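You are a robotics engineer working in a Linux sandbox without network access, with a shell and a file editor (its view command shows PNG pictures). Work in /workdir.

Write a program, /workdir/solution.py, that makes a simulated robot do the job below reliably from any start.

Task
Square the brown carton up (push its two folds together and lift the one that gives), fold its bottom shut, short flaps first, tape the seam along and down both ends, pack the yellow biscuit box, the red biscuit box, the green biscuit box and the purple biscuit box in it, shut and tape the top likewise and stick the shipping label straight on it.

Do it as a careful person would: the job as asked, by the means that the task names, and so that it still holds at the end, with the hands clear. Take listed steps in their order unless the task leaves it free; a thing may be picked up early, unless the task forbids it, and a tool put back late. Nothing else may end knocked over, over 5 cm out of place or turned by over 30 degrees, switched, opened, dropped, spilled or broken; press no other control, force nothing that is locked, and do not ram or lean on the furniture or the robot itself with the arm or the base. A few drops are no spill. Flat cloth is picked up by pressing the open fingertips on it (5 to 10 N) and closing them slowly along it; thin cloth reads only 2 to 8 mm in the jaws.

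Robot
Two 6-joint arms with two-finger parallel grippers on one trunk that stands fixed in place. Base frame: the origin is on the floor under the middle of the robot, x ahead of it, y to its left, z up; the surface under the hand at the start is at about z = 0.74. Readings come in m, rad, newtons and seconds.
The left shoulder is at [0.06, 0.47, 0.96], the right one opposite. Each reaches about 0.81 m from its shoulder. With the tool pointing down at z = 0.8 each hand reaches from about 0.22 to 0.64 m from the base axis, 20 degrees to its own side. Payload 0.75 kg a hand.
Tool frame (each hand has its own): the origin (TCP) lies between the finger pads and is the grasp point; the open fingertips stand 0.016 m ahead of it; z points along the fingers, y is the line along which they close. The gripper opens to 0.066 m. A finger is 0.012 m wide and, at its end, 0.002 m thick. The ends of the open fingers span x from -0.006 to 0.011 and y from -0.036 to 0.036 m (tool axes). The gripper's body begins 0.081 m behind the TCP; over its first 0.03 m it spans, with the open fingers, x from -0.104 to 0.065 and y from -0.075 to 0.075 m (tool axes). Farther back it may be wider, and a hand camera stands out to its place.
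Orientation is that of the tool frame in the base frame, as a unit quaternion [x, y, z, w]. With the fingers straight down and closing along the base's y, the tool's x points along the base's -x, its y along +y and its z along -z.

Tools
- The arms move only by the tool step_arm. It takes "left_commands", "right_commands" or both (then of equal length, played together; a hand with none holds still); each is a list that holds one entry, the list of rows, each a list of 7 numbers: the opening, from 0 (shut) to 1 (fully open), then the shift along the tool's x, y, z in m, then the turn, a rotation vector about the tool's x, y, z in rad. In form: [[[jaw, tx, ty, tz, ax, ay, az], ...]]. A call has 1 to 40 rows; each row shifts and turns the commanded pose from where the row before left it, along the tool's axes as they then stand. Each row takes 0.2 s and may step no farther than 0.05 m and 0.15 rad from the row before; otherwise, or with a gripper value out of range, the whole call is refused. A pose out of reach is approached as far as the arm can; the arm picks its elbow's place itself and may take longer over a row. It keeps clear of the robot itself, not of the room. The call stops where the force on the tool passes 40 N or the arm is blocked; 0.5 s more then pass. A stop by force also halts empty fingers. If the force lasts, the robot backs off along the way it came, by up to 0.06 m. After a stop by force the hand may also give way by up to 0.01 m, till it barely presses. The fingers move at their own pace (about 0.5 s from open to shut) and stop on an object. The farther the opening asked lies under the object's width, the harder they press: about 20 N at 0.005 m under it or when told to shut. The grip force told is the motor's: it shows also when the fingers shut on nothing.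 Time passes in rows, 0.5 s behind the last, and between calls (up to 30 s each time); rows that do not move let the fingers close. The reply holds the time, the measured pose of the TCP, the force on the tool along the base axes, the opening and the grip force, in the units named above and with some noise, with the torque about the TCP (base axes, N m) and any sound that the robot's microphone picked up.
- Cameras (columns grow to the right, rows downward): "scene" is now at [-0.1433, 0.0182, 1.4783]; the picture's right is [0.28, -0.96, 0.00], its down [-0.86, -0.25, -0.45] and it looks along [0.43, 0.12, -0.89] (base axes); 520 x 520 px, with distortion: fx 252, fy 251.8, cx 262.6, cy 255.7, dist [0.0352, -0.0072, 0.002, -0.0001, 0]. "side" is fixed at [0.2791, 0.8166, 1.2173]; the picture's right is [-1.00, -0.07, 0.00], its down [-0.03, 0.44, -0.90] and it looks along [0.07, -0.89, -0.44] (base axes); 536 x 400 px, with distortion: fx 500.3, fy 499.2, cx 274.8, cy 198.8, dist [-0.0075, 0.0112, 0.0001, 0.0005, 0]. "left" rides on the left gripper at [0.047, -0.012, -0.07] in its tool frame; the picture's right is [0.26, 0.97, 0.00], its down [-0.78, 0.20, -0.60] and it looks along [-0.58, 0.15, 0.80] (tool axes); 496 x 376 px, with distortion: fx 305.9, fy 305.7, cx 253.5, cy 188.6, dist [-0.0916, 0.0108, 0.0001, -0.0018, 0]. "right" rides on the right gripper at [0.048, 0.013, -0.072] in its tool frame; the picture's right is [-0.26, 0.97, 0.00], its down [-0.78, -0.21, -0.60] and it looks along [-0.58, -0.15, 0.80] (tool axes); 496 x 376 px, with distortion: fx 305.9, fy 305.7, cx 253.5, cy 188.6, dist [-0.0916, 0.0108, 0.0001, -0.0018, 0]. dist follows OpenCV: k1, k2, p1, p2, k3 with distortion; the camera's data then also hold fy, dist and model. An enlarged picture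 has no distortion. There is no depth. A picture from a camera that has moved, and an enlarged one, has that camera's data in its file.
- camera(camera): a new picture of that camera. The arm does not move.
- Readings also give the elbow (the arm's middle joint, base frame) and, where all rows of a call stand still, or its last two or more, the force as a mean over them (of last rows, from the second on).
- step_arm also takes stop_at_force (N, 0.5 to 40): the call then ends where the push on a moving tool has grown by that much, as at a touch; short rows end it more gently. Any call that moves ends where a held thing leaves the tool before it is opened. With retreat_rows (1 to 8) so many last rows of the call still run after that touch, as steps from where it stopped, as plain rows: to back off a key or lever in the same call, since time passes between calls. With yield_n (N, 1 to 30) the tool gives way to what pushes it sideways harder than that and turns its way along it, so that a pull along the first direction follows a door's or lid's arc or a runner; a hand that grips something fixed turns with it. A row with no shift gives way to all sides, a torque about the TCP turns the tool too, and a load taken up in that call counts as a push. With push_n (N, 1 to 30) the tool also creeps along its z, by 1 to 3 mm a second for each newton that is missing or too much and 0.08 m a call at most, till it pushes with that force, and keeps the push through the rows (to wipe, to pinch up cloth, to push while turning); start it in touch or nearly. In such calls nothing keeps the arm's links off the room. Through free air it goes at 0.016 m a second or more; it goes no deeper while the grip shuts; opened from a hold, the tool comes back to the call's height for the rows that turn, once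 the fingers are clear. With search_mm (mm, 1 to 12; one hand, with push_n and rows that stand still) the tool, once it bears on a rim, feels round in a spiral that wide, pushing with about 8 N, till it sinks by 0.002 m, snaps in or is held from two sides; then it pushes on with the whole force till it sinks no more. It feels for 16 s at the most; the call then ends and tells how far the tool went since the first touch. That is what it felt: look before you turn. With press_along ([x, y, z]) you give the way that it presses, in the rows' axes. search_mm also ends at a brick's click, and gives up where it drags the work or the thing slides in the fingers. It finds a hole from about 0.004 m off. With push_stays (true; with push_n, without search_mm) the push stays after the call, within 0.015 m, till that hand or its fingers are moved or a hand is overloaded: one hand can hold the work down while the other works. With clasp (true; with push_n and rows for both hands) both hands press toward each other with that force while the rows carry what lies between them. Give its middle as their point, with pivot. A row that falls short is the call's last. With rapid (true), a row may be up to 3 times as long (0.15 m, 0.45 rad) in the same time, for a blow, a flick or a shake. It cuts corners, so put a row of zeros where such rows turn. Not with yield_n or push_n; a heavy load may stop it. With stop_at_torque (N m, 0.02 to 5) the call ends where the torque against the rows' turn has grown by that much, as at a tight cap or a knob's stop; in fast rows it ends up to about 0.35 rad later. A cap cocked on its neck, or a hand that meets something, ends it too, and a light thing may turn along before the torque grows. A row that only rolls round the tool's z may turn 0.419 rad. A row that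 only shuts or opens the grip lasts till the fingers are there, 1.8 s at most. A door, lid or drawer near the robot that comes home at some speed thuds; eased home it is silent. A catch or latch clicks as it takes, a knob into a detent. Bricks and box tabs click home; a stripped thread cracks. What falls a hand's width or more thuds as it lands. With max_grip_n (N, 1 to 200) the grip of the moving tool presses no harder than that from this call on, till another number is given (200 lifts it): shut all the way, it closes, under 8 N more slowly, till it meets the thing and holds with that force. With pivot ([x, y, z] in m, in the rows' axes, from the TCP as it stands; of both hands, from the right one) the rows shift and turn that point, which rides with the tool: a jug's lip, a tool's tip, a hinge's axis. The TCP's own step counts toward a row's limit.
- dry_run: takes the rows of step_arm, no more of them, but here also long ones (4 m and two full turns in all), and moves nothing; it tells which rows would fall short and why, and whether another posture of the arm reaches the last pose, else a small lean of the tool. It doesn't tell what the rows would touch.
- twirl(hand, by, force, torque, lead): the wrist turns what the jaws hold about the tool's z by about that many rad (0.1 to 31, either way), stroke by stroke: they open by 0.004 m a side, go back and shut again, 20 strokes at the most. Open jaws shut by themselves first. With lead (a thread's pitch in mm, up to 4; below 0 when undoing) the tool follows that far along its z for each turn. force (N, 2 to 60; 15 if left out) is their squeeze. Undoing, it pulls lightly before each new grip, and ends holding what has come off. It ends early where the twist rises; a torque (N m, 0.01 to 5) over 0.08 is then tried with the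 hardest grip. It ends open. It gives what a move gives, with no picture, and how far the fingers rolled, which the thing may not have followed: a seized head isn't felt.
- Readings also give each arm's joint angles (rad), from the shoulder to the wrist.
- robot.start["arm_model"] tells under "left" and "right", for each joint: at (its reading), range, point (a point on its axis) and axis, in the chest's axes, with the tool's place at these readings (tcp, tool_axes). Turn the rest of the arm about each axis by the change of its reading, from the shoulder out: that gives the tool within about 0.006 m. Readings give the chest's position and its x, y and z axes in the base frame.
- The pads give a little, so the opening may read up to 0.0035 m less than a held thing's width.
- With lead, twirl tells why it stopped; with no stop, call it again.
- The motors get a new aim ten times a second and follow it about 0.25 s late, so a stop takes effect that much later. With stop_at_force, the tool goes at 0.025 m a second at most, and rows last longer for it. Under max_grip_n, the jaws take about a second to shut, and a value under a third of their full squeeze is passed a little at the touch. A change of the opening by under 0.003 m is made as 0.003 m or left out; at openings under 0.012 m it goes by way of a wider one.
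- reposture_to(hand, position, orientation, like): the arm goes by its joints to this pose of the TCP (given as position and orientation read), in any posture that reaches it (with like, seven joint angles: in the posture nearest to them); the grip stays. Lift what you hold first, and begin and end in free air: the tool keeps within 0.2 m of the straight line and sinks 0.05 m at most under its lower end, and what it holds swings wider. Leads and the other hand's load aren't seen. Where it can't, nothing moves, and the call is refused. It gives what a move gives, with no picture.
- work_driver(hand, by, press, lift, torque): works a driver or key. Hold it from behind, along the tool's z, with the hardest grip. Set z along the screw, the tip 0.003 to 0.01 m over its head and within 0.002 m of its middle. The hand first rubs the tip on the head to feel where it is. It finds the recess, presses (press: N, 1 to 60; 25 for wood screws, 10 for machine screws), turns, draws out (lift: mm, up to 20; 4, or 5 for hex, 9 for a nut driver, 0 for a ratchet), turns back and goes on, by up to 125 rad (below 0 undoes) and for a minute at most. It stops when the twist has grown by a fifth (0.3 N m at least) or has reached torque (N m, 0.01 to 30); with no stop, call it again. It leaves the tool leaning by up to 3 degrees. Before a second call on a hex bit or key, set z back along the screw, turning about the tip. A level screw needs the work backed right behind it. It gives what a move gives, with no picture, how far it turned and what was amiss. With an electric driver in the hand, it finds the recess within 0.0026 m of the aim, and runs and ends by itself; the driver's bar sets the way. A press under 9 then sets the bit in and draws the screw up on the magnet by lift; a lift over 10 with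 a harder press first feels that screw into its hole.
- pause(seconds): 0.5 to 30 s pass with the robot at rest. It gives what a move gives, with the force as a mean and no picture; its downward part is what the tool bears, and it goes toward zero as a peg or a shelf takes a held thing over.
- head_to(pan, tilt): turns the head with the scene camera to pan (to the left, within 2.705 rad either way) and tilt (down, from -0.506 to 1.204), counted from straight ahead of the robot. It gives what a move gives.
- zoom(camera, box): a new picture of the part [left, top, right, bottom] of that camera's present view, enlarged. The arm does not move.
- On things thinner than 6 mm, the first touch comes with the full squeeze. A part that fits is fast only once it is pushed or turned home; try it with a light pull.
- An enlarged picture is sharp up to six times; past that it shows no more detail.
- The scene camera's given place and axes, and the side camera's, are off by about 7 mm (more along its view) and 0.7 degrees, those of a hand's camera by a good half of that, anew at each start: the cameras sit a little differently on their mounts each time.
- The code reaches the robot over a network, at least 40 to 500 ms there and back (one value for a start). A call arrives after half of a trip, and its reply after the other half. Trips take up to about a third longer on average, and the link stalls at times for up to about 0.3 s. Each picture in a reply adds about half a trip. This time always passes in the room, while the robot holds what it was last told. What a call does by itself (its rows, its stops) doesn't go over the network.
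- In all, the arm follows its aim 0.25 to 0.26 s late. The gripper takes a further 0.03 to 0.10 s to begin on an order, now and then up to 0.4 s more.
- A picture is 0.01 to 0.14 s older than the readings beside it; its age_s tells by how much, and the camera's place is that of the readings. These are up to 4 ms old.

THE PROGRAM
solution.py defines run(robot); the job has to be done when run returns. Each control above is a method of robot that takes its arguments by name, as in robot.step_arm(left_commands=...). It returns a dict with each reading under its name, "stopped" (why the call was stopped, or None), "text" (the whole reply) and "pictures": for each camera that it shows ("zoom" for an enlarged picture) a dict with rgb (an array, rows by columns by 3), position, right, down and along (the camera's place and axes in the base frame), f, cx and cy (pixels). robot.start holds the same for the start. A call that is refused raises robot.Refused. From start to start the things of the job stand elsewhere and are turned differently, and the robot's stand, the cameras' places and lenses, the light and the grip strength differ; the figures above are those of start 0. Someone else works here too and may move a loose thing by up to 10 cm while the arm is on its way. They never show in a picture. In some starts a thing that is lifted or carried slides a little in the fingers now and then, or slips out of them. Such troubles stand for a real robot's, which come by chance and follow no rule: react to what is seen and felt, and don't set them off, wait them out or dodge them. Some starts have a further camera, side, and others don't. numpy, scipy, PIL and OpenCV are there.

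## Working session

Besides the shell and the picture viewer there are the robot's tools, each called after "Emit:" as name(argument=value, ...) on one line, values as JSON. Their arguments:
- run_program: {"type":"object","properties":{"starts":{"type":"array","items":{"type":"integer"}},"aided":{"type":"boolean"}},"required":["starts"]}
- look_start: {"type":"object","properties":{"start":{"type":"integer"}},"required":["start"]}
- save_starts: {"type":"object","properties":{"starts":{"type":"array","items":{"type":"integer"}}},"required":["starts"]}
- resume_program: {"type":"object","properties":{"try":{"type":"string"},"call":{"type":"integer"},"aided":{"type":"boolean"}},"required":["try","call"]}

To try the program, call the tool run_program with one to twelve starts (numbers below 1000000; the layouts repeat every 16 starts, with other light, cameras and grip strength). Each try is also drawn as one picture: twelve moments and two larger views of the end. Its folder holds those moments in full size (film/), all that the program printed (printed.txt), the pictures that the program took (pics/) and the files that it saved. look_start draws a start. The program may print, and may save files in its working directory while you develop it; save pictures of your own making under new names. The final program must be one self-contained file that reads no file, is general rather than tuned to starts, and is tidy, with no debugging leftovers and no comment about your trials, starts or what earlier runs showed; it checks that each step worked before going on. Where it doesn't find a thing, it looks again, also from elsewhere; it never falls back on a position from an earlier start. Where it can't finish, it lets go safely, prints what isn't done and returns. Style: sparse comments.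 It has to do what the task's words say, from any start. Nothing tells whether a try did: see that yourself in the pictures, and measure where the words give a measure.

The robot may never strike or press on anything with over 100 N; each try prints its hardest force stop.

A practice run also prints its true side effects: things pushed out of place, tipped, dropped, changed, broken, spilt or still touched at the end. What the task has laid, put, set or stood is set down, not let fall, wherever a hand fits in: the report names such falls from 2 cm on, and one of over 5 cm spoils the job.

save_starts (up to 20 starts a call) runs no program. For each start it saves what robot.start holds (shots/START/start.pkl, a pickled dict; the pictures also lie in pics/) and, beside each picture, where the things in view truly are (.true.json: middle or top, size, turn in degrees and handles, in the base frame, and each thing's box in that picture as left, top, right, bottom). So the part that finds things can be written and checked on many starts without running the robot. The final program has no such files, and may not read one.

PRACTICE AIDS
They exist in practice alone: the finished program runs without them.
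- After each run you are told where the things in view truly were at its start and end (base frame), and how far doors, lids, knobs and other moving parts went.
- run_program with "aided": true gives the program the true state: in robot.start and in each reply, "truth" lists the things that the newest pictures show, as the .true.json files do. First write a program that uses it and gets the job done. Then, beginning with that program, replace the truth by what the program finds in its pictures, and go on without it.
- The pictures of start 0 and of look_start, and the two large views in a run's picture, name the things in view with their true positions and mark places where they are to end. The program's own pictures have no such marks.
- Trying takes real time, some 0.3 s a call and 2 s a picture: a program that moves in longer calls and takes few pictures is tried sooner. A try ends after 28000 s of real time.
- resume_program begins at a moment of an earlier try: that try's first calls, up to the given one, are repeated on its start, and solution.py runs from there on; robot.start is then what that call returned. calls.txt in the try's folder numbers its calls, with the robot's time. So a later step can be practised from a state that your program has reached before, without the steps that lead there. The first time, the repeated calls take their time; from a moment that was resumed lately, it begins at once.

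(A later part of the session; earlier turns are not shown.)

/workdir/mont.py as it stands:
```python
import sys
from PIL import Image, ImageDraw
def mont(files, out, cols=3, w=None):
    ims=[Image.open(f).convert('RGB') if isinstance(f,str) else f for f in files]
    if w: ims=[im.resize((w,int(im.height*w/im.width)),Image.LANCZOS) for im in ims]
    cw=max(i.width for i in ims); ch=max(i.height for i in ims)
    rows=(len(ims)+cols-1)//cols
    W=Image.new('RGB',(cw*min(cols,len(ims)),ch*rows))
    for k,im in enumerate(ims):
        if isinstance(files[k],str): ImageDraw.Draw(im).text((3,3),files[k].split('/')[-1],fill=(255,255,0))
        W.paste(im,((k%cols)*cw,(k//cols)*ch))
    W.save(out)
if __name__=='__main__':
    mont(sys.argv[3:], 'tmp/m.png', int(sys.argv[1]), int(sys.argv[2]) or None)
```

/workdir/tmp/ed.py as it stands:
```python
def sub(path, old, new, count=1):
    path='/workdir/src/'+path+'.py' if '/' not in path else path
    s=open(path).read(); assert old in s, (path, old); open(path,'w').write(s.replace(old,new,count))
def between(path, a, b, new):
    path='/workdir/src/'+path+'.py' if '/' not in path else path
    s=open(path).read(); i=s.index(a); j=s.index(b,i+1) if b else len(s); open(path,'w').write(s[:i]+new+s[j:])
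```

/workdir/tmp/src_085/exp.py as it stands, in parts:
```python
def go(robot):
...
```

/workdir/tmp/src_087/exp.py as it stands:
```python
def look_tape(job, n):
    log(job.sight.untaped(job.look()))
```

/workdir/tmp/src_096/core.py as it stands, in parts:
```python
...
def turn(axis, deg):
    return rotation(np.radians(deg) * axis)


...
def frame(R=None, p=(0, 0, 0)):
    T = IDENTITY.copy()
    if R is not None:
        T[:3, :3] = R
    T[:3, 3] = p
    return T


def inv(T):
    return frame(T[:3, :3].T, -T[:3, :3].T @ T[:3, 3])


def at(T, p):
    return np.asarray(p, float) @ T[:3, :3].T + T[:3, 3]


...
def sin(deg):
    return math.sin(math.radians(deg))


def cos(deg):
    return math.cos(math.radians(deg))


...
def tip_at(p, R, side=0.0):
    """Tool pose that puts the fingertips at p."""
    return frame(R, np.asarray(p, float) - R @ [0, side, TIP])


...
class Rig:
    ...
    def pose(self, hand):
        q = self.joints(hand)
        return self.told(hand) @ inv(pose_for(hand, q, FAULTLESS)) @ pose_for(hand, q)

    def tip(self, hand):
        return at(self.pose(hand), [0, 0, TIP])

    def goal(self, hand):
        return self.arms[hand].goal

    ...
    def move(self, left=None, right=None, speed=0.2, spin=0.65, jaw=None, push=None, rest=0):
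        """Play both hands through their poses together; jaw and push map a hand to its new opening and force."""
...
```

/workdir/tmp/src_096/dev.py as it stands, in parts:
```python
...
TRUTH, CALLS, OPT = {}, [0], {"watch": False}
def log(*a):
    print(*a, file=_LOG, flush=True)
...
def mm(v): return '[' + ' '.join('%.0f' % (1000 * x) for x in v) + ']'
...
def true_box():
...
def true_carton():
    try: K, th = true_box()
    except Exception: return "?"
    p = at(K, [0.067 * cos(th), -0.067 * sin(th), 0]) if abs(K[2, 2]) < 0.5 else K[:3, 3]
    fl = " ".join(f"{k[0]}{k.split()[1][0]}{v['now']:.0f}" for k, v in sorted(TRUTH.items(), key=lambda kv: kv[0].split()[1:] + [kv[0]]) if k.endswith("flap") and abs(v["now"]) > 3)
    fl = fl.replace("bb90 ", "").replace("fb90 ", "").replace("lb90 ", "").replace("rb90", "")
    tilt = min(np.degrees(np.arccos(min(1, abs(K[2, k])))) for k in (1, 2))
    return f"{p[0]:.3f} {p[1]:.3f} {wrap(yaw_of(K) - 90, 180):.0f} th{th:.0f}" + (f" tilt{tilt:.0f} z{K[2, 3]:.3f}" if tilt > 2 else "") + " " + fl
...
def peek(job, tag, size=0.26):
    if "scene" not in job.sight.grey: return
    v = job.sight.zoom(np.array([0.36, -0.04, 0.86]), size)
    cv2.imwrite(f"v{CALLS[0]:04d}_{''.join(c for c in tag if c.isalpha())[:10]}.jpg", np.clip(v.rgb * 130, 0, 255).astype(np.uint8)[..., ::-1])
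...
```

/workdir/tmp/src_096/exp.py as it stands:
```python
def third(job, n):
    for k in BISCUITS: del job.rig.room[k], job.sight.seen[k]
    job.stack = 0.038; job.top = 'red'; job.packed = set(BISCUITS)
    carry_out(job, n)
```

Emit:
resume_program(try="096_start40", call=187, aided=true)

```text
start 40: the program ran to its end; ended at 357 s after 12 calls; force stops 0; side effects: parcel left is still touched; picture: runs/099_start40/film.png
truly, at the start (base frame, m): yellow biscuit box middle [0.351, 0.206, 0.756], turned 88.0 degrees; brown carton inside top [0.261, 0.013, 0.811], turned -78.0 degrees; red biscuit box middle [0.521, 0.059, 0.756], turned 8.0 degrees; green biscuit box middle [0.512, -0.09, 0.756], turned 178.0 degrees; purple biscuit box middle [0.556, -0.197, 0.756], turned -39.0 degrees; shipping label middle [0.478, 0.17, 0.815], turned -79.0 degrees; cashew cookie middle [0.399, 0.337, 0.759], turned 51.0 degrees; baked pineapple tart middle [0.457, 0.337, 0.759], turned -43.0 degrees; label feeder middle [0.515, 0.178, 0.777], turned -79.0 degrees; cashew cookie middle [0.341, 0.337, 0.759], turned 4.0 degrees; brown carton back wall middle [0.328, -0.111, 0.75], turned to 178.0 degrees (shut 90.0, open 0.0); brown carton right wall middle [0.335, -0.143, 0.744], turned to 2.0 degrees (shut 90.0, open 0.0); brown carton back bottom flap middle [0.249, -0.127, 0.75], turned to 0.0 degrees (shut 90.0, open 0.0); chocolate tart middle [0.399, 0.395, 0.759], turned 51.0 degrees; brown carton back top flap middle [0.406, -0.094, 0.75], turned to 0.0 degrees (shut 90.0, open 0.0); cashew cookie middle [0.457, 0.395, 0.759], turned -43.0 degrees
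truly, at the end (base frame, m): brown carton middle [0.34, -0.058, 0.749], turned -76.0 degrees; yellow biscuit box middle [0.351, 0.206, 0.756], turned 88.0 degrees; brown carton inside top [0.304, -0.072, 0.819], turned -76.0 degrees; red biscuit box middle [0.521, 0.059, 0.756], turned 8.0 degrees; green biscuit box middle [0.512, -0.09, 0.756], turned 178.0 degrees; purple biscuit box middle [0.556, -0.197, 0.756], turned -39.0 degrees; shipping label middle [0.478, 0.17, 0.815], turned -79.0 degrees; brown carton left wall middle [0.32, 0.028, 0.824], turned to 82.5 degrees (shut 90.0, open 0.0); brown carton left bottom flap middle [0.246, 0.01, 0.826], turned to 0.0 degrees (shut 90.0, open 0.0); brown carton right wall middle [0.369, -0.169, 0.811], turned to 82.5 degrees (shut 90.0, open 0.0); brown carton back wall middle [0.349, -0.083, 0.885], turned to 97.5 degrees (shut 90.0, open 0.0); brown carton right bottom flap middle [0.295, -0.188, 0.812], turned to -0.0 degrees (shut 90.0, open 0.0); brown carton back bottom flap middle [0.271, -0.102, 0.887], turned to 0.0 degrees (shut 90.0, open 0.0); brown carton left top flap middle [0.394, 0.047, 0.822], turned to 0.0 degrees (shut 90.0, open 0.0); brown carton front bottom flap middle [0.262, -0.078, 0.751], turned to 0.1 degrees (shut 90.0, open 0.0); brown carton right top flap middle [0.443, -0.151, 0.809], turned to -0.0 degrees (shut 90.0, open 0.0)
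truly, parts that move: brown carton back wall turns from 90 (shut) to 0 (open) degrees: 178 at the start, 45 to 178 on the way, 97.5 at the end; brown carton right wall turns from 90 (shut) to 0 (open) degrees: 2 at the start, 2 to 135 on the way, 82.5 at the end; brown carton back bottom flap turns from 90 (shut) to 0 (open) degrees: 0 at the start, 0 to 0 on the way, 0 at the end; brown carton back top flap turns from 90 (shut) to 0 (open) degrees: 0 at the start, 0 to 0 on the way, 0 at the end; brown carton left wall turns from 90 (shut) to 0 (open) degrees: 2 at the start, 2 to 135 on the way, 82.5 at the end; brown carton left bottom flap turns from 90 (shut) to 0 (open) degrees: 0 at the start, 0 to 0 on the way, 0 at the end; brown carton left top flap turns from 90 (shut) to 0 (open) degrees: 0 at the start, 0 to 0 on the way, 0 at the end; brown carton front bottom flap turns from 90 (shut) to 0 (open) degrees: 0 at the start, 0 to 0.1 on the way, 0.1 at the end
```

```bash
cd /workdir; r=runs/099_start40; cat $r/log.txt; python3 mont.py 4 335 $r/a.jpg $r/b.jpg $r/c.jpg $r/d.jpg
```

```text
a 0.329 -0.099 6 th90 tilt3 z0.815  tip in fold frame [3 1 -11] [307 2 754] [-1.1, 4.0, 3.4] 0.0
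b 0.329 -0.104 7 th93 tilt4 z0.817  tip in fold frame [9 -5 -7] [308 4 753] [1.7, -4.1, -0.4] 0.016
c 0.328 -0.086 7 th85 tilt4 z0.817  tip in fold frame [9 -4 -8] [307 21 753] [2.3, -7.1, -8.3] 0.016
d 0.340 -0.058 14 th82 tilt4 z0.817  tip in fold frame [8 -4 -7] [307 46 755] [2.1, -6.3, -7.9] 0.016
## end 199 0.340 -0.058 14 th82 tilt4 z0.817  real=71
```

View /workdir/tmp/m.png

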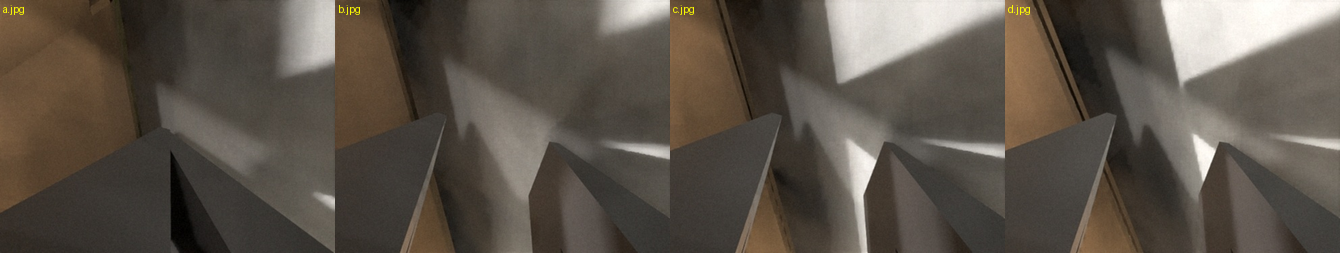

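```bash
cd /workdir; grep -n "^def leaning" -A8 src/*.py | cut -c1-170; grep -n "^def tip_at" -A5 src/*.py | cut -c1-170;  grep -n "^SQUARING" -A3 src/job.py | cut -c1-200; grep -n "def square_up" -A48 src/plan.py | cut -c1-190; grep -h "rated square" runs/09[06]_start*/log.txt | cut -c1-100; grep -n "137:" -B8 -A8 runs/090_start16/log.txt | cut -c1-150
```

```text
src/job.py:17:def leaning(outward, forward=0.0):
src/job.py-18-    """Fingers down and closing along y, the wrist leant to the left and toward the robot."""
src/job.py-19-    return turn(Y, -forward) @ turn(X, -outward) @ DOWN
src/job.py-20-
src/job.py-21-
src/job.py-22-def inward(s, pitch):
src/job.py-23-    """Fingers pointing in from the left (s = 1) or right end, closing across, the camera block on top."""
src/job.py-24-    return aim([0, -s * cos(pitch), -sin(pitch)], -s * X)
src/job.py-25-
src/core.py:108:def tip_at(p, R, side=0.0):
src/core.py-109-    """Tool pose that puts the fingertips at p."""
src/core.py-110-    return frame(R, np.asarray(p, float) - R @ [0, side, TIP])
src/core.py-111-
src/core.py-112-
src/core.py-113-def blend(A, B, s):
8:SQUARING = ((6, 0, 8), (7.5, 0, 20), (13, 0, 19), (20, 0, 13), (30, 0, 12), (45, 0, 11), (60, 0, 9),
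9-            (75, 3, 8), (90, 8, 7), (105, 15, 6.5), (120, 25, 6), (137, 36, 6.5))
10-# Ways to take a box: tilt, side tilt, yaw, offset along it and which end is which.
11-PACKING = ranked(lambda tilt, side, yaw, offset, end: abs(tilt - 18) + 1.2 * abs(side) + 1.2 * abs(yaw) - 600 * offset,
129:    def square_up(self):
130-        def open_up(job, F):
131-            job.rig.fits(part(F, [0, -WIDE * cos(angle), 0.005], [0.227, 0.191 + 0.134 * cos(angle), 0.01]))
132-            usual = np.clip(F[1, 3] + 0.1, 0.02, 0.12)
133-            ways = ranked(lambda travel, hand: abs(travel - usual) + abs(hand[0]) + 0.002 * hand[1],
134-                          (0.03, 0.06, 0.09, 0.12), ((0, 0), (-0.025, 0), (-0.025, 15), (-0.025, 21), (-0.025, 27), (-0.035, 27)))
135-            job.C = job.perform(Job.square, [(F, angle, travel, *hand) for travel, hand in ways])
136-
137-        def bring(job, goal):
138-            job.perform(Job.drag, [(F, goal, x, bulge) for bulge in (0, 0.015, 0.03, -0.015) for x in (0, 0.03, 0.06, 0.09) if at(F, [x, -WIDE, 0])[0] > 0.26])
139-            job.rig.park()
140-
141-        def rehearse(job, goal):
142-            open_up(job, goal)
143-            if apart(goal, F) > 0.01:
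144-                bring(job, goal)
145-            job.bottom_up()
146-
147-        F, angle = self.sight.unsquared(self.C)
148-        if angle < 10:
149-            goals = [flat(x, round(F[1, 3], 2) + dy, TABLE, yaw) for x, dy, yaw in product((0.335, 0.32, 0.35, 0.308), steps(-0.06, 0.13, 0.01), (0, -6))]
150-            goals.sort(key=lambda T: apart(T, F) + 2 * abs(T[0, 3] - 0.335) + 0.004 * abs(yaw_of(T)))
151-            goal, = self.plan(rehearse, [(T,) for T in [F] * bool(abs(yaw_of(F)) < 9 and 0.3 < F[0, 3] < 0.36) + goals])
152-            for _ in range(3):
153-                if apart(goal, F) > 0.012 or apart(goal, F) > 0.003 and self.rating(rehearse, (F,)) < 0.35:
154-                    bring(self, goal)
155-                    F, angle = self.sight.unsquared(goal)
156-                    self.watch()
157-        self.C = F
158-        if angle < 74:
159-            open_up(self, F)
160-            self.C, angle = self.sight.unsquared(self.C, 85)
161-        if angle < 74:
162-            raise Failed("the carton did not stay open")
163-
164-    def stand_up(self, bottom, places, then=None):
165-        """Stand the lying carton at the first place that leaves room for what follows."""
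166-        def stand(job, C, pitch):
167-            job.next = C
168-            job.stand(lying_frame(F, angle), C, pitch)
169-            job.look(C, OPEN)
170-
171-        def rehearse(job, C, pitch):
172-            stand(job, C, pitch)
173-            if then:
174-                then(job)
175-
176-        if self.next is not None and self.sight.has_become(standing_parts(self.next)):
177-            self.look(self.next, OPEN)
  rated square 0.56 [(0.336 0.129 -1) 2 0.12 -0.035 27]
  rated square 0.96 [(0.335 -0.028 -0) 2 0.03 -0.025 15]
  rated square 0.96 [(0.332 0.002 -0) 2 0.06 -0.025 15]
  rated square 0.95 [(0.333 0.006 -0) 2 0.09 -0.025 15]
  rated square 0.70 [(0.320 -0.018 0) 2 0.09 -0.035 27]
  rated square 0.99 [(0.332 -0.020 2) 2 0.09 -0.025 0]
  rated square 0.96 [(0.336 0.020 0) 2 0.12 -0.025 27]
  rated square 0.99 [(0.336 0.111 0) 2 0.12 -0.025 0]
  rated square 0.90 [(0.335 -0.019 -0) 2 0.06 -0.025 15]
  rated square 0.99 [(0.336 -0.069 -0) 2 0.03 -0.025 0]
  rated square 0.71 [(0.320 -0.018 0) 2 0.09 -0.035 27]
  rated square 0.99 [(0.333 -0.018 2) 2 0.09 -0.025 0]
  rated square 0.96 [(0.335 0.021 1) 2 0.12 -0.025 27]
36-  ahead 30 0.284
37-  ahead 45 1.33
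38-  ahead 60 3.35
39-  227 75: lag [-1 2 -3] [1 -3 -3] o 0.0 66.0 0.326 0.037 2 th80 tilt5 z0.817 
40-  ahead 75 6.59
41-  ahead 90 6.4
42-  ahead 105 9.12
43-  ahead 120 7.32
44:  232 137: lag [1 -6 7] [-0 -0 -4] o 0.0 66.0 0.324 -0.006 3 th135 tilt35 z0.868 
45-  ahead 137 -8.58
46-  242 see carton [0.345 0.0253 5.75 98] 0.12 ?
47-  244 see carton [0.406 0.104 8.38 8.47] 0.32 ?
48-  244 see carton [0.399 0.159 7.57 8.91] 0.35 ?
49-  249 see carton [0.372 0.0672 9.16 0.615] 0.50 0.403 0.098 9 th72 tilt8 z0.823 
50-  254 see carton [0.493 0.119 -42.6 1.1] 0.33 0.403 0.098 9 th72 tilt8 z0.822 
51-!! TROUBLE 254 the carton did not stay open ['square_up']
52-## step 1 squaring the carton try 2 call 264 t=497 real=613
```

```bash
cd /workdir; cat >> src/exp.py <<'E'
def gap(job, name):
    peek(job, "x"); K, th = true_box()
    fold = np.array([0.1 + 0.067 * cos(th), -0.067 * sin(th), 0])
    d = at(inv(K), job.rig.tip("left")) - fold
    log(name, true_carton(), "tip", mm(d)); return np.hypot(*d[:2])
def wiggles(job, n):
    rig = job.rig
    g0 = gap(job, "start")
    T = rig.pose("left"); p = rig.tip("left"); R = T[:3, :3]
    rig.go("right", frame(None, [0, -0.03, 0.01]) @ rig.pose("right"), speed=0.04, rest=1)
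    for name, Q in OPT["tests"]:
        Q = eval(Q)
        rig.go("left", tip_at(p, Q), rest=1)
        rig.go("left", tip_at(p + [0, 0.02, 0], Q), speed=0.04, rest=1)
        if gap(job, name) > g0 + 0.01: break
        rig.go("left", tip_at(p, R), speed=0.04, rest=1)
E
EXP=1 ./B 'watch=True, cp="096_start40/cp1.pkl", main=wiggles, call=187, tests=[("none","R"),("steep","turn(X,25)@R"),("roll+","R@turn(Z,20)"),("roll-","R@turn(Z,-20)"),("flat","turn(X,-15)@R"),("fwd0","turn(Y,20)@R")]'
```

```text
(no output)
```

Emit:
resume_program(try="096_start40", call=187, aided=true)

```text
start 40: the program ran to its end; ended at 353 s after 6 calls; force stops 0; side effects: none; picture: runs/100_start40/film.png
truly, at the start (base frame, m): yellow biscuit box middle [0.351, 0.206, 0.756], turned 88.0 degrees; brown carton inside top [0.261, 0.013, 0.811], turned -78.0 degrees; red biscuit box middle [0.521, 0.059, 0.756], turned 8.0 degrees; green biscuit box middle [0.512, -0.09, 0.756], turned 178.0 degrees; purple biscuit box middle [0.556, -0.197, 0.756], turned -39.0 degrees; shipping label middle [0.478, 0.17, 0.815], turned -79.0 degrees; cashew cookie middle [0.399, 0.337, 0.759], turned 51.0 degrees; baked pineapple tart middle [0.457, 0.337, 0.759], turned -43.0 degrees; label feeder middle [0.515, 0.178, 0.777], turned -79.0 degrees; cashew cookie middle [0.341, 0.337, 0.759], turned 4.0 degrees; brown carton back wall middle [0.328, -0.111, 0.75], turned to 178.0 degrees (shut 90.0, open 0.0); brown carton right wall middle [0.335, -0.143, 0.744], turned to 2.0 degrees (shut 90.0, open 0.0); brown carton back bottom flap middle [0.249, -0.127, 0.75], turned to 0.0 degrees (shut 90.0, open 0.0); chocolate tart middle [0.399, 0.395, 0.759], turned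 51.0 degrees; brown carton back top flap middle [0.406, -0.094, 0.75], turned to 0.0 degrees (shut 90.0, open 0.0); cashew cookie middle [0.457, 0.395, 0.759], turned -43.0 degrees
truly, at the end (base frame, m): brown carton middle [0.333, -0.148, 0.742], turned -68.0 degrees; yellow biscuit box middle [0.351, 0.206, 0.756], turned 88.0 degrees; brown carton inside top [0.296, -0.163, 0.811], turned -68.0 degrees; red biscuit box middle [0.521, 0.059, 0.756], turned 8.0 degrees; green biscuit box middle [0.512, -0.09, 0.756], turned 178.0 degrees; purple biscuit box middle [0.556, -0.197, 0.756], turned -39.0 degrees; shipping label middle [0.478, 0.17, 0.815], turned -79.0 degrees; brown carton back wall middle [0.34, -0.167, 0.879], turned to 98.7 degrees (shut 90.0, open 0.0); brown carton back bottom flap middle [0.266, -0.197, 0.879], turned to 0.0 degrees (shut 90.0, open 0.0); brown carton left wall middle [0.298, -0.063, 0.811], turned to 81.3 degrees (shut 90.0, open 0.0); brown carton left top flap middle [0.368, -0.034, 0.811], turned to 0.0 degrees (shut 90.0, open 0.0); brown carton back top flap middle [0.414, -0.136, 0.879], turned to 0.0 degrees (shut 90.0, open 0.0); brown carton right wall middle [0.375, -0.252, 0.81], turned to 81.3 degrees (shut 90.0, open 0.0); brown carton right bottom flap middle [0.305, -0.28, 0.81], turned to -0.0 degrees (shut 90.0, open 0.0); brown carton left bottom flap middle [0.227, -0.092, 0.811], turned to 0.0 degrees (shut 90.0, open 0.0); brown carton right top flap middle [0.446, -0.223, 0.81], turned to -0.0 degrees (shut 90.0, open 0.0)
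truly, parts that move: brown carton back wall turns from 90 (shut) to 0 (open) degrees: 178 at the start, 89.6 to 178 on the way, 98.7 at the end; brown carton right wall turns from 90 (shut) to 0 (open) degrees: 2 at the start, 2 to 90.4 on the way, 81.3 at the end; brown carton back bottom flap turns from 90 (shut) to 0 (open) degrees: 0 at the start, 0 to 0 on the way, 0 at the end; brown carton back top flap turns from 90 (shut) to 0 (open) degrees: 0 at the start, 0 to 0 on the way, 0 at the end; brown carton left wall turns from 90 (shut) to 0 (open) degrees: 90.4 at the start, 81.3 to 90.4 on the way, 81.3 at the end; brown carton left bottom flap turns from 90 (shut) to 0 (open) degrees: 0 at the start, 0 to 0 on the way, 0 at the end; brown carton left top flap turns from 90 (shut) to 0 (open) degrees: 0 at the start, 0 to 0 on the way, 0 at the end; brown carton right bottom flap turns from 90 (shut) to 0 (open) degrees: -0 at the start, -0 to -0 on the way, -0 at the end
```

```bash
cd /workdir; cat runs/100_start40/log.txt
```

```text
start 0.329 -0.099 6 th90 tilt3 z0.815  tip [3 1 -11]
none 0.333 -0.148 22 th81  tip [57 23 32]
## end 193 0.333 -0.148 22 th81  real=5
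```

```bash
cd /workdir; python3 - <<'E'
import sys; sys.path.insert(0,'tmp')
from ed import *
sub('exp','''    rig.go("right", frame(None, [0, -0.03, 0.01]) @ rig.pose("right"), speed=0.04, rest=1)
''','''    p = p + [0, 0.01, 0]
    rig.move(tip_at(p, R), frame(None, [0, -0.01, 0.003]) @ rig.pose("right"), speed=0.02, rest=1); gap(job, "relaxed")
    rig.go("right", frame(None, [0, -0.02, 0.01]) @ rig.pose("right"), speed=0.04, rest=1); gap(job, "right off")
''')
E
EXP=1 ./B 'watch=True, cp="096_start40/cp1.pkl", main=wiggles, call=187, tests=[("none","R"),("steep","turn(X,25)@R"),("roll+","R@turn(Z,20)"),("roll-","R@turn(Z,-20)"),("flat","turn(X,-15)@R"),("fwd0","turn(Y,20)@R")]'
```

```text
(no output)
```

Emit:
resume_program(try="096_start40", call=187, aided=true)

```text
start 40: the program ran to its end; ended at 356 s after 9 calls; force stops 0; side effects: none; picture: runs/101_start40/film.png
truly, at the start (base frame, m): yellow biscuit box middle [0.351, 0.206, 0.756], turned 88.0 degrees; brown carton inside top [0.261, 0.013, 0.811], turned -78.0 degrees; red biscuit box middle [0.521, 0.059, 0.756], turned 8.0 degrees; green biscuit box middle [0.512, -0.09, 0.756], turned 178.0 degrees; purple biscuit box middle [0.556, -0.197, 0.756], turned -39.0 degrees; shipping label middle [0.478, 0.17, 0.815], turned -79.0 degrees; cashew cookie middle [0.399, 0.337, 0.759], turned 51.0 degrees; baked pineapple tart middle [0.457, 0.337, 0.759], turned -43.0 degrees; label feeder middle [0.515, 0.178, 0.777], turned -79.0 degrees; cashew cookie middle [0.341, 0.337, 0.759], turned 4.0 degrees; brown carton back wall middle [0.328, -0.111, 0.75], turned to 178.0 degrees (shut 90.0, open 0.0); brown carton right wall middle [0.335, -0.143, 0.744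], turned to 2.0 degrees (shut 90.0, open 0.0); brown carton back bottom flap middle [0.249, -0.127, 0.75], turned to 0.0 degrees (shut 90.0, open 0.0); chocolate tart middle [0.399, 0.395, 0.759], turned 51.0 degrees; brown carton back top flap middle [0.406, -0.094, 0.75], turned to 0.0 degrees (shut 90.0, open 0.0); cashew cookie middle [0.457, 0.395, 0.759], turned -43.0 degrees
truly, at the end (base frame, m): brown carton middle [0.331, -0.125, 0.742], turned -73.0 degrees; yellow biscuit box middle [0.351, 0.206, 0.756], turned 88.0 degrees; red biscuit box middle [0.521, 0.059, 0.756], turned 8.0 degrees; green biscuit box middle [0.512, -0.09, 0.756], turned 178.0 degrees; purple biscuit box middle [0.556, -0.197, 0.756], turned -39.0 degrees; shipping label middle [0.478, 0.17, 0.815], turned -79.0 degrees; brown carton left wall middle [0.302, -0.031, 0.811], turned to 87.1 degrees (shut 90.0, open 0.0); brown carton back wall middle [0.333, -0.132, 0.88], turned to 92.9 degrees (shut 90.0, open 0.0); brown carton left top flap middle [0.375, -0.009, 0.811], turned to 0.0 degrees (shut 90.0, open 0.0); brown carton back bottom flap middle [0.257, -0.156, 0.88], turned to 0.0 degrees (shut 90.0, open 0.0); brown carton right wall middle [0.363, -0.226, 0.811], turned to 87.1 degrees (shut 90.0, open 0.0); brown carton left bottom flap middle [0.229, -0.054, 0.811], turned to 0.0 degrees (shut 90.0, open 0.0); brown carton right bottom flap middle [0.29, -0.249, 0.811], turned to -0.0 degrees (shut 90.0, open 0.0); brown carton back top flap middle [0.41, -0.108, 0.88], turned to 0.0 degrees (shut 90.0, open 0.0); brown carton right top flap middle [0.435, -0.203, 0.811], turned to -0.0 degrees (shut 90.0, open 0.0); brown carton front bottom flap middle [0.255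, -0.149, 0.742], turned to 0.1 degrees (shut 90.0, open 0.0)
truly, parts that move: brown carton back wall turns from 90 (shut) to 0 (open) degrees: 178 at the start, 76.1 to 178 on the way, 92.9 at the end; brown carton right wall turns from 90 (shut) to 0 (open) degrees: 2 at the start, 2 to 103.9 on the way, 87.1 at the end; brown carton back bottom flap turns from 90 (shut) to 0 (open) degrees: 0 at the start, 0 to 0 on the way, 0 at the end; brown carton back top flap turns from 90 (shut) to 0 (open) degrees: 0 at the start, 0 to 0 on the way, 0 at the end; brown carton left wall turns from 90 (shut) to 0 (open) degrees: 90.4 at the start, 87.1 to 103.9 on the way, 87.1 at the end; brown carton left bottom flap turns from 90 (shut) to 0 (open) degrees: 0 at the start, 0 to 0 on the way, 0 at the end; brown carton left top flap turns from 90 (shut) to 0 (open) degrees: 0 at the start, 0 to 0 on the way, 0 at the end; brown carton right bottom flap turns from 90 (shut) to 0 (open) degrees: -0 at the start, -0 to -0 on the way, -0 at the end
```

```bash
cd /workdir; cat runs/101_start40/log.txt
```

```text
start 0.329 -0.099 6 th90 tilt3 z0.815  tip [3 1 -11]
relaxed 0.321 -0.122 11 th104 tilt12 z0.832  tip [20 -23 5]
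right off 0.331 -0.125 17 th87  tip [27 23 9]
none 0.331 -0.125 17 th87  tip [47 23 18]
## end 196 0.331 -0.125 17 th87  real=7
```

```bash
cd /workdir; sed -n 230,242p runs/090_start16/calls.txt | tr '\n' ';'; cat >> src/exp.py <<'E'
def pinned(job, n):
    rig = job.rig
    gap(job, "start")
    T = rig.goal("left")
    rig.go("right", push=-3 * Z, rest=1); gap(job, "pinned"); log(mm(rig.tip("left")), mm(rig.tip("right")))
    for dy in (0.02, 0.045):
        rig.go("left", frame(None, [0, dy, 0]) @ T, speed=0.04, rest=1); gap(job, f"back {dy}"); log(mm(rig.tip("left")), mm(rig.tip("right")))
    rig.go("right", frame(None, [0, -0.005, 0.02]) @ rig.goal("right"), push=0 * Z, speed=0.04, rest=1); gap(job, "right off")
E
EXP=1 ./B 'watch=True, cp="096_start40/cp1.pkl", main=pinned, call=187'
```

```text
230 401.2 s step_arm;231 402.7 s step_arm;232 404.4 s step_arm;233 404.6 s zoom;234 411.4 s pause;235 413.3 s step_arm;236 414.8 s step_arm;237 416.3 s step_arm;238 417.4 s step_arm;239 418.9 s step_arm;240 424.6 s step_arm;241 428.5 s step_arm;242 428.7 s zoom;
```

Emit:
resume_program(try="096_start40", call=187, aided=true)

```text
start 40: the program ran to its end; ended at 357 s after 10 calls; force stops 0; side effects: none; picture: runs/102_start40/film.png
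truly, at the start (base frame, m): yellow biscuit box middle [0.351, 0.206, 0.756], turned 88.0 degrees; brown carton inside top [0.261, 0.013, 0.811], turned -78.0 degrees; red biscuit box middle [0.521, 0.059, 0.756], turned 8.0 degrees; green biscuit box middle [0.512, -0.09, 0.756], turned 178.0 degrees; purple biscuit box middle [0.556, -0.197, 0.756], turned -39.0 degrees; shipping label middle [0.478, 0.17, 0.815], turned -79.0 degrees; cashew cookie middle [0.399, 0.337, 0.759], turned 51.0 degrees; baked pineapple tart middle [0.457, 0.337, 0.759], turned -43.0 degrees; label feeder middle [0.515, 0.178, 0.777], turned -79.0 degrees; cashew cookie middle [0.341, 0.337, 0.759], turned 4.0 degrees; brown carton back wall middle [0.328, -0.111, 0.75], turned to 178.0 degrees (shut 90.0, open 0.0); brown carton right wall middle [0.335, -0.143, 0.744], turned to 2.0 degrees (shut 90.0, open 0.0); brown carton back bottom flap middle [0.249, -0.127, 0.75], turned to 0.0 degrees (shut 90.0, open 0.0); chocolate tart middle [0.399, 0.395, 0.759], turned 51.0 degrees; brown carton back top flap middle [0.406, -0.094, 0.75], turned to 0.0 degrees (shut 90.0, open 0.0); cashew cookie middle [0.457, 0.395, 0.759], turned -43.0 degrees
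truly, at the end (base frame, m): brown carton middle [0.334, -0.091, 0.742], turned -72.0 degrees; yellow biscuit box middle [0.351, 0.206, 0.756], turned 88.0 degrees; red biscuit box middle [0.521, 0.059, 0.756], turned 8.0 degrees; green biscuit box middle [0.512, -0.09, 0.756], turned 178.0 degrees; purple biscuit box middle [0.556, -0.197, 0.756], turned -39.0 degrees; shipping label middle [0.478, 0.17, 0.815], turned -79.0 degrees; brown carton left wall middle [0.304, 0.003, 0.811], turned to 87.2 degrees (shut 90.0, open 0.0); brown carton left top flap middle [0.376, 0.026, 0.811], turned to 0.0 degrees (shut 90.0, open 0.0); brown carton back wall middle [0.336, -0.097, 0.88], turned to 92.8 degrees (shut 90.0, open 0.0); brown carton left bottom flap middle [0.231, -0.02, 0.811], turned to 0.0 degrees (shut 90.0, open 0.0); brown carton back bottom flap middle [0.259, -0.121, 0.88], turned to 0.0 degrees (shut 90.0, open 0.0); brown carton right wall middle [0.366, -0.191, 0.811], turned to 87.2 degrees (shut 90.0, open 0.0); brown carton right bottom flap middle [0.293, -0.214, 0.811], turned to -0.0 degrees (shut 90.0, open 0.0); brown carton back top flap middle [0.412, -0.073, 0.88], turned to 0.0 degrees (shut 90.0, open 0.0); brown carton right top flap middle [0.438, -0.168, 0.811], turned to -0.0 degrees (shut 90.0, open 0.0); brown carton front bottom flap middle [0.257, -0.115, 0.742], turned to 0.1 degrees (shut 90.0, open 0.0)
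truly, parts that move: brown carton back wall turns from 90 (shut) to 0 (open) degrees: 178 at the start, 74.8 to 178 on the way, 92.8 at the end; brown carton right wall turns from 90 (shut) to 0 (open) degrees: 2 at the start, 2 to 105.2 on the way, 87.2 at the end; brown carton back bottom flap turns from 90 (shut) to 0 (open) degrees: 0 at the start, 0 to 0 on the way, 0 at the end; brown carton back top flap turns from 90 (shut) to 0 (open) degrees: 0 at the start, 0 to 0 on the way, 0 at the end; brown carton left wall turns from 90 (shut) to 0 (open) degrees: 90.4 at the start, 87.2 to 105.2 on the way, 87.2 at the end; brown carton left bottom flap turns from 90 (shut) to 0 (open) degrees: 0 at the start, 0 to 0 on the way, 0 at the end; brown carton left top flap turns from 90 (shut) to 0 (open) degrees: 0 at the start, 0 to 0 on the way, 0 at the end; brown carton right bottom flap turns from 90 (shut) to 0 (open) degrees: -0 at the start, -0 to -0 on the way, -0 at the end
```

```bash
cd /workdir; cat runs/102_start40/log.txt
```

```text
start 0.329 -0.099 6 th90 tilt3 z0.815  tip [3 1 -11]
pinned 0.329 -0.099 6 th90 tilt2 z0.815  tip [3 1 -11]
[307 3 754] [336 -175 888]
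back 0.02 0.321 -0.112 12 th105 tilt12 z0.832  tip [20 -23 4]
[301 8 768] [336 -173 889]
back 0.045 0.318 -0.088 10 th94 tilt12 z0.831  tip [20 -23 4]
[302 33 768] [336 -174 888]
right off 0.334 -0.091 18 th87  tip [28 23 8]
## end 197 0.334 -0.091 18 th87  real=9
```

```bash
cd /workdir; python3 - <<'E'
import sys; sys.path.insert(0,'tmp')
from ed import *
sub('exp','''    rig = job.rig
    gap(job, "start")
    T = rig.goal("left")''','''    rig = job.rig; rig.arms["left"].jaw = 0
    gap(job, "start")
    T = rig.goal("left")''')
sub('exp','''speed=0.04, rest=1); gap(job, "right off")
''' if False else '''push=0 * Z, speed=0.04, rest=1); gap(job, "right off")
''','''push=0 * Z, speed=0.04, rest=1); g = gap(job, "right off")
    p, R = rig.tip("left"), rig.goal("left")[:3, :3]
    for name, Q in OPT["tests"]:
        if g > 0.012: break
        Q = eval(Q)
        rig.go("left", tip_at(p, Q), rest=1)
        rig.go("left", tip_at(p + [0, 0.02, 0], Q), speed=0.04, rest=1)
        g = gap(job, name)
        if g < 0.012: rig.go("left", tip_at(p, R), speed=0.04, rest=1)
''')
E
EXP=1 ./B 'watch=True, cp="096_start40/cp1.pkl", main=pinned, call=187, tests=[("steep","turn(X,25)@R"),("roll+","R@turn(Z,20)"),("roll-","R@turn(Z,-20)"),("flat","turn(X,-15)@R"),("fwd0","turn(Y,20)@R")]'
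```

```text
(no output)
```

Emit:
resume_program(try="096_start40", call=187, aided=true)

```text
start 40: the program ran to its end; ended at 357 s after 10 calls; force stops 0; side effects: parcel left is still touched; picture: runs/103_start40/film.png
truly, at the start (base frame, m): yellow biscuit box middle [0.351, 0.206, 0.756], turned 88.0 degrees; brown carton inside top [0.261, 0.013, 0.811], turned -78.0 degrees; red biscuit box middle [0.521, 0.059, 0.756], turned 8.0 degrees; green biscuit box middle [0.512, -0.09, 0.756], turned 178.0 degrees; purple biscuit box middle [0.556, -0.197, 0.756], turned -39.0 degrees; shipping label middle [0.478, 0.17, 0.815], turned -79.0 degrees; cashew cookie middle [0.399, 0.337, 0.759], turned 51.0 degrees; baked pineapple tart middle [0.457, 0.337, 0.759], turned -43.0 degrees; label feeder middle [0.515, 0.178, 0.777], turned -79.0 degrees; cashew cookie middle [0.341, 0.337, 0.759], turned 4.0 degrees; brown carton back wall middle [0.328, -0.111, 0.75], turned to 178.0 degrees (shut 90.0, open 0.0); brown carton right wall middle [0.335, -0.143, 0.744], turned to 2.0 degrees (shut 90.0, open 0.0); brown carton back bottom flap middle [0.249, -0.127, 0.75], turned to 0.0 degrees (shut 90.0, open 0.0); chocolate tart middle [0.399, 0.395, 0.759], turned 51.0 degrees; brown carton back top flap middle [0.406, -0.094, 0.75], turned to 0.0 degrees (shut 90.0, open 0.0); cashew cookie middle [0.457, 0.395, 0.759], turned -43.0 degrees
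truly, at the end (base frame, m): brown carton middle [0.341, -0.047, 0.744], turned -78.0 degrees; yellow biscuit box middle [0.351, 0.206, 0.756], turned 88.0 degrees; red biscuit box middle [0.521, 0.059, 0.756], turned 8.0 degrees; green biscuit box middle [0.512, -0.09, 0.756], turned 178.0 degrees; purple biscuit box middle [0.556, -0.197, 0.756], turned -39.0 degrees; shipping label middle [0.478, 0.17, 0.815], turned -79.0 degrees; brown carton left wall middle [0.322, 0.033, 0.812], turned to 74.3 degrees (shut 90.0, open 0.0); brown carton left bottom flap middle [0.248, 0.018, 0.811], turned to 0.0 degrees (shut 90.0, open 0.0); brown carton left top flap middle [0.397, 0.049, 0.813], turned to 0.0 degrees (shut 90.0, open 0.0); brown carton back wall middle [0.347, -0.085, 0.877], turned to 105.7 degrees (shut 90.0, open 0.0); brown carton back bottom flap middle [0.268, -0.101, 0.876], turned to 0.0 degrees (shut 90.0, open 0.0); brown carton right wall middle [0.365, -0.166, 0.809], turned to 74.3 degrees (shut 90.0, open 0.0); brown carton right bottom flap middle [0.29, -0.181, 0.807], turned to -0.0 degrees (shut 90.0, open 0.0); brown carton front bottom flap middle [0.262, -0.064, 0.743], turned to 1.0 degrees (shut 90.0, open 0.0); brown carton back top flap middle [0.425, -0.068, 0.878], turned to 0.0 degrees (shut 90.0, open 0.0); brown carton right top flap middle [0.439, -0.15, 0.809], turned to -0.0 degrees (shut 90.0, open 0.0)
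truly, parts that move: brown carton back wall turns from 90 (shut) to 0 (open) degrees: 178 at the start, 89.6 to 178 on the way, 105.7 at the end; brown carton right wall turns from 90 (shut) to 0 (open) degrees: 2 at the start, 2 to 90.4 on the way, 74.3 at the end; brown carton back bottom flap turns from 90 (shut) to 0 (open) degrees: 0 at the start, 0 to 0 on the way, 0 at the end; brown carton back top flap turns from 90 (shut) to 0 (open) degrees: 0 at the start, 0 to 0 on the way, 0 at the end; brown carton left wall turns from 90 (shut) to 0 (open) degrees: 90.4 at the start, 74.3 to 90.4 on the way, 74.3 at the end; brown carton left bottom flap turns from 90 (shut) to 0 (open) degrees: 0 at the start, 0 to 0 on the way, 0 at the end; brown carton left top flap turns from 90 (shut) to 0 (open) degrees: 0 at the start, 0 to 0 on the way, 0 at the end; brown carton right bottom flap turns from 90 (shut) to 0 (open) degrees: -0 at the start, -0 to -0 on the way, -0 at the end
```

```bash
cd /workdir; cat runs/103_start40/log.txt
```

```text
start 0.329 -0.099 6 th90 tilt3 z0.815  tip [3 1 -11]
pinned 0.329 -0.099 6 th90 tilt2 z0.815  tip [3 1 -11]
[307 3 754] [336 -175 888]
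back 0.02 0.329 -0.075 6 th82  tip [3 1 -11]
[308 26 750] [335 -176 886]
back 0.045 0.333 -0.050 8 th82  tip [3 1 -11]
[307 50 751] [335 -176 885]
right off 0.335 -0.049 9 th82  tip [3 1 -11]
?? 197 ["left hand out of reach, approached as far as the arm can: row 3 (row 3: the arm can't take that pose from this posture; short by 0.004 m and 0.07 rad)"]
!! CRASH Failed('the left hand fell short') [('pinned', 2535), ('go', 335), ('move', 313), ('play', 329)]
```

```bash
cd /workdir; cat >> src/exp.py <<'E'
def tug(job, n):
    rig = job.rig; rig.arms["left"].jaw = 0
    gap(job, "start")
    T = rig.goal("left")
    for dy in (0.015, 0.03, 0.045):
        rig.go("left", frame(None, [0, dy, 0.1 * dy]) @ T, speed=0.04, rest=1); gap(job, f"back {dy}")
E
EXP=1 ./B 'watch=True, cp="096_start40/cp1.pkl", main=tug, call=177'
```

```text
(no output)
```

Emit:
resume_program(try="096_start40", call=177, aided=true)

```text
start 40: the program ran to its end; ended at 333 s after 8 calls; force stops 0; side effects: parcel back is still touched; parcel left is still touched; picture: runs/104_start40/film.png
truly, at the start (base frame, m): yellow biscuit box middle [0.351, 0.206, 0.756], turned 88.0 degrees; brown carton inside top [0.261, 0.013, 0.811], turned -78.0 degrees; red biscuit box middle [0.521, 0.059, 0.756], turned 8.0 degrees; green biscuit box middle [0.512, -0.09, 0.756], turned 178.0 degrees; purple biscuit box middle [0.556, -0.197, 0.756], turned -39.0 degrees; shipping label middle [0.478, 0.17, 0.815], turned -79.0 degrees; cashew cookie middle [0.399, 0.337, 0.759], turned 51.0 degrees; baked pineapple tart middle [0.457, 0.337, 0.759], turned -43.0 degrees; label feeder middle [0.515, 0.178, 0.777], turned -79.0 degrees; cashew cookie middle [0.341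, 0.337, 0.759], turned 4.0 degrees; brown carton back wall middle [0.328, -0.111, 0.75], turned to 178.0 degrees (shut 90.0, open 0.0); brown carton right wall middle [0.335, -0.143, 0.744], turned to 2.0 degrees (shut 90.0, open 0.0); brown carton back bottom flap middle [0.249, -0.127, 0.75], turned to 0.0 degrees (shut 90.0, open 0.0); chocolate tart middle [0.399, 0.395, 0.759], turned 51.0 degrees; brown carton back top flap middle [0.406, -0.094, 0.75], turned to 0.0 degrees (shut 90.0, open 0.0); cashew cookie middle [0.457, 0.395, 0.759], turned -43.0 degrees
truly, at the end (base frame, m): brown carton middle [0.317, -0.032, 0.761], turned -88.0 degrees; yellow biscuit box middle [0.351, 0.206, 0.756], turned 88.0 degrees; brown carton inside top [0.287, -0.034, 0.834], turned -88.0 degrees; red biscuit box middle [0.521, 0.059, 0.756], turned 8.0 degrees; green biscuit box middle [0.512, -0.09, 0.756], turned 178.0 degrees; purple biscuit box middle [0.556, -0.197, 0.756], turned -39.0 degrees; shipping label middle [0.478, 0.17, 0.815], turned -79.0 degrees; brown carton left wall middle [0.322, 0.032, 0.82], turned to 56.6 degrees (shut 90.0, open 0.0); brown carton back wall middle [0.334, -0.107, 0.876], turned to 123.4 degrees (shut 90.0, open 0.0); brown carton right wall middle [0.329, -0.171, 0.817], turned to 56.6 degrees (shut 90.0, open 0.0); brown carton left bottom flap middle [0.247, 0.029, 0.83], turned to 0.0 degrees (shut 90.0, open 0.0); brown carton back bottom flap middle [0.255, -0.109, 0.886], turned to 0.0 degrees (shut 90.0, open 0.0); brown carton right bottom flap middle [0.253, -0.174, 0.826], turned to -0.0 degrees (shut 90.0, open 0.0); brown carton left top flap middle [0.398, 0.034, 0.81], turned to 0.0 degrees (shut 90.0, open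 0.0); brown carton back top flap middle [0.414, -0.104, 0.865], turned to 0.0 degrees (shut 90.0, open 0.0); brown carton right top flap middle [0.404, -0.169, 0.807], turned to -0.0 degrees (shut 90.0, open 0.0)
truly, parts that move: brown carton back wall turns from 90 (shut) to 0 (open) degrees: 178 at the start, 100.8 to 178 on the way, 123.4 at the end; brown carton right wall turns from 90 (shut) to 0 (open) degrees: 2 at the start, 2 to 79.2 on the way, 56.6 at the end; brown carton back bottom flap turns from 90 (shut) to 0 (open) degrees: 0 at the start, 0 to 0 on the way, 0 at the end; brown carton back top flap turns from 90 (shut) to 0 (open) degrees: 0 at the start, 0 to 0 on the way, 0 at the end; brown carton left wall turns from 90 (shut) to 0 (open) degrees: 2 at the start, 2 to 79.2 on the way, 56.6 at the end; brown carton left bottom flap turns from 90 (shut) to 0 (open) degrees: 0 at the start, 0 to 0 on the way, 0 at the end; brown carton left top flap turns from 90 (shut) to 0 (open) degrees: 0 at the start, 0 to 0 on the way, 0 at the end; brown carton front bottom flap turns from 90 (shut) to 0 (open) degrees: 0 at the start, 0 to 0.1 on the way, 0.1 at the end
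```

```bash
cd /workdir; cat runs/104_start40/log.txt
```

```text
start 0.327 -0.072 4 th79 tilt4 z0.816  tip [4 1 -10]
back 0.015 0.324 -0.061 5 th73 tilt4 z0.817  tip [3 1 -11]
back 0.03 0.324 -0.046 5 th65 tilt2 z0.818  tip [2 2 -11]
back 0.045 0.317 -0.033 2 th57 tilt8 z0.818  tip [2 2 -10]
## end 185 0.317 -0.032 2 th57 tilt8 z0.818  real=63
```

```bash
cd /workdir; cat >> src/exp.py <<'E'
def wiggles(job, n):
    rig = job.rig; rig.arms["left"].jaw = 0
    gap(job, "start")
    T = rig.goal("left")
    rig.go("left", frame(None, [0, 0.025, -0.002]) @ T, speed=0.04, rest=1); g0 = gap(job, "back")
    rig.go("right", frame(None, [0, -0.015, 0.02]) @ rig.goal("right"), speed=0.04, rest=1); gap(job, "right off")
    p, R = rig.tip("left"), rig.goal("left")[:3, :3]
    for name, Q in OPT["tests"]:
        Q = eval(Q)
        try:
            rig.go("left", tip_at(p, Q), rest=1); gap(job, name)
            rig.go("left", tip_at(p + [0, 0.015, 0], Q), speed=0.04, rest=1)
            if gap(job, name + " back") > g0 + 0.008: break
            rig.go("left", tip_at(p, Q), speed=0.04); rig.go("left", tip_at(p, R), rest=1)
        except Failed as e: log(name, e)
E
EXP=1 ./B 'watch=True, cp="096_start40/cp1.pkl", main=wiggles, call=187, tests=[("none","R"),("roll+","R@turn(Z,20)"),("roll-","R@turn(Z,-20)"),("fwd0","turn(Y,22)@R"),("flat","turn(X,-15)@R")]'
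```

```text
(no output)
```

Emit:
resume_program(try="096_start40", call=187, aided=true)

```text
start 40: the program ran to its end; ended at 364 s after 16 calls; force stops 0; side effects: none; picture: runs/105_start40/film.png
truly, at the start (base frame, m): yellow biscuit box middle [0.351, 0.206, 0.756], turned 88.0 degrees; brown carton inside top [0.261, 0.013, 0.811], turned -78.0 degrees; red biscuit box middle [0.521, 0.059, 0.756], turned 8.0 degrees; green biscuit box middle [0.512, -0.09, 0.756], turned 178.0 degrees; purple biscuit box middle [0.556, -0.197, 0.756], turned -39.0 degrees; shipping label middle [0.478, 0.17, 0.815], turned -79.0 degrees; cashew cookie middle [0.399, 0.337, 0.759], turned 51.0 degrees; baked pineapple tart middle [0.457, 0.337, 0.759], turned -43.0 degrees; label feeder middle [0.515, 0.178, 0.777], turned -79.0 degrees; cashew cookie middle [0.341, 0.337, 0.759], turned 4.0 degrees; brown carton back wall middle [0.328, -0.111, 0.75], turned to 178.0 degrees (shut 90.0, open 0.0); brown carton right wall middle [0.335, -0.143, 0.744], turned to 2.0 degrees (shut 90.0, open 0.0); brown carton back bottom flap middle [0.249, -0.127, 0.75], turned to 0.0 degrees (shut 90.0, open 0.0); chocolate tart middle [0.399, 0.395, 0.759], turned 51.0 degrees; brown carton back top flap middle [0.406, -0.094, 0.75], turned to 0.0 degrees (shut 90.0, open 0.0); cashew cookie middle [0.457, 0.395, 0.759], turned -43.0 degrees
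truly, at the end (base frame, m): brown carton middle [0.341, -0.072, 0.742], turned -78.0 degrees; yellow biscuit box middle [0.351, 0.206, 0.756], turned 88.0 degrees; red biscuit box middle [0.521, 0.059, 0.756], turned 8.0 degrees; green biscuit box middle [0.512, -0.09, 0.756], turned 178.0 degrees; purple biscuit box middle [0.556, -0.197, 0.756], turned -39.0 degrees; shipping label middle [0.478, 0.17, 0.815], turned -79.0 degrees; brown carton left wall middle [0.322, 0.016, 0.811], turned to 80.2 degrees (shut 90.0, open 0.0); brown carton left bottom flap middle [0.247, 0.0, 0.811], turned to 0.0 degrees (shut 90.0, open 0.0); brown carton left top flap middle [0.396, 0.032, 0.811], turned to 0.0 degrees (shut 90.0, open 0.0); brown carton back wall middle [0.346, -0.095, 0.879], turned to 99.8 degrees (shut 90.0, open 0.0); brown carton back bottom flap middle [0.268, -0.112, 0.879], turned to 0.0 degrees (shut 90.0, open 0.0); brown carton right wall middle [0.365, -0.183, 0.81], turned to 80.2 degrees (shut 90.0, open 0.0); brown carton right bottom flap middle [0.291, -0.199, 0.81], turned to -0.0 degrees (shut 90.0, open 0.0); brown carton front bottom flap middle [0.263, -0.089, 0.742], turned to 0.1 degrees (shut 90.0, open 0.0); brown carton back top flap middle [0.424, -0.078, 0.879], turned to 0.0 degrees (shut 90.0, open 0.0); brown carton right top flap middle [0.44, -0.167, 0.81], turned to -0.0 degrees (shut 90.0, open 0.0)
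truly, parts that move: brown carton back wall turns from 90 (shut) to 0 (open) degrees: 178 at the start, 89.6 to 178 on the way, 99.8 at the end; brown carton right wall turns from 90 (shut) to 0 (open) degrees: 2 at the start, 2 to 90.4 on the way, 80.2 at the end; brown carton back bottom flap turns from 90 (shut) to 0 (open) degrees: 0 at the start, 0 to 0 on the way, 0 at the end; brown carton back top flap turns from 90 (shut) to 0 (open) degrees: 0 at the start, 0 to 0 on the way, 0 at the end; brown carton left wall turns from 90 (shut) to 0 (open) degrees: 90.4 at the start, 80.2 to 90.4 on the way, 80.2 at the end; brown carton left bottom flap turns from 90 (shut) to 0 (open) degrees: 0 at the start, 0 to 0 on the way, 0 at the end; brown carton left top flap turns from 90 (shut) to 0 (open) degrees: 0 at the start, 0 to 0 on the way, 0 at the end; brown carton right bottom flap turns from 90 (shut) to 0 (open) degrees: -0 at the start, -0 to -0 on the way, -0 at the end
```

```bash
cd /workdir; cat runs/105_start40/log.txt
```

```text
start 0.329 -0.099 6 th90 tilt3 z0.815  tip [3 1 -11]
back 0.330 -0.071 7 th81  tip [3 1 -11]
right off 0.333 -0.070 8 th81  tip [3 1 -11]
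none 0.334 -0.070 9 th81  tip [3 1 -11]
none back 0.335 -0.054 9 th81  tip [3 1 -11]
roll+ 0.341 -0.072 12 th80  tip [5 4 -9]
roll+ back 0.341 -0.072 12 th80  tip [20 4 -8]
## end 203 0.341 -0.072 12 th80  real=16
```

```bash
cd /workdir; cat >> src/exp.py <<'E'
def rolled(job, n):
    rig = job.rig; rig.arms["left"].jaw = 0
    gap(job, "start")
    T = rig.goal("left"); p, R = rig.tip("left"), T[:3, :3]
    rig.go("left", tip_at(p + [0, 0.02, 0], R), speed=0.04, rest=1); gap(job, "back")
    rig.go("left", tip_at(p + [0, 0.03, 0], R), speed=0.04, rest=1); gap(job, "back more")
    for a in (7, 14, 21, 28):
        rig.go("left", tip_at(p + [0, 0.03, 0], R @ turn(Z, a)), rest=1)
        rig.go("left", tip_at(p + [0, 0.04, 0], R @ turn(Z, a)), speed=0.04, rest=1); gap(job, f"roll {a} and back")
        rig.go("left", tip_at(p + [0, 0.03, 0], R @ turn(Z, a)), speed=0.04, rest=1)
E
EXP=1 ./B 'watch=True, cp="090_start16/cp1.pkl", main=rolled, call=237'
```

```text
(no output)
```

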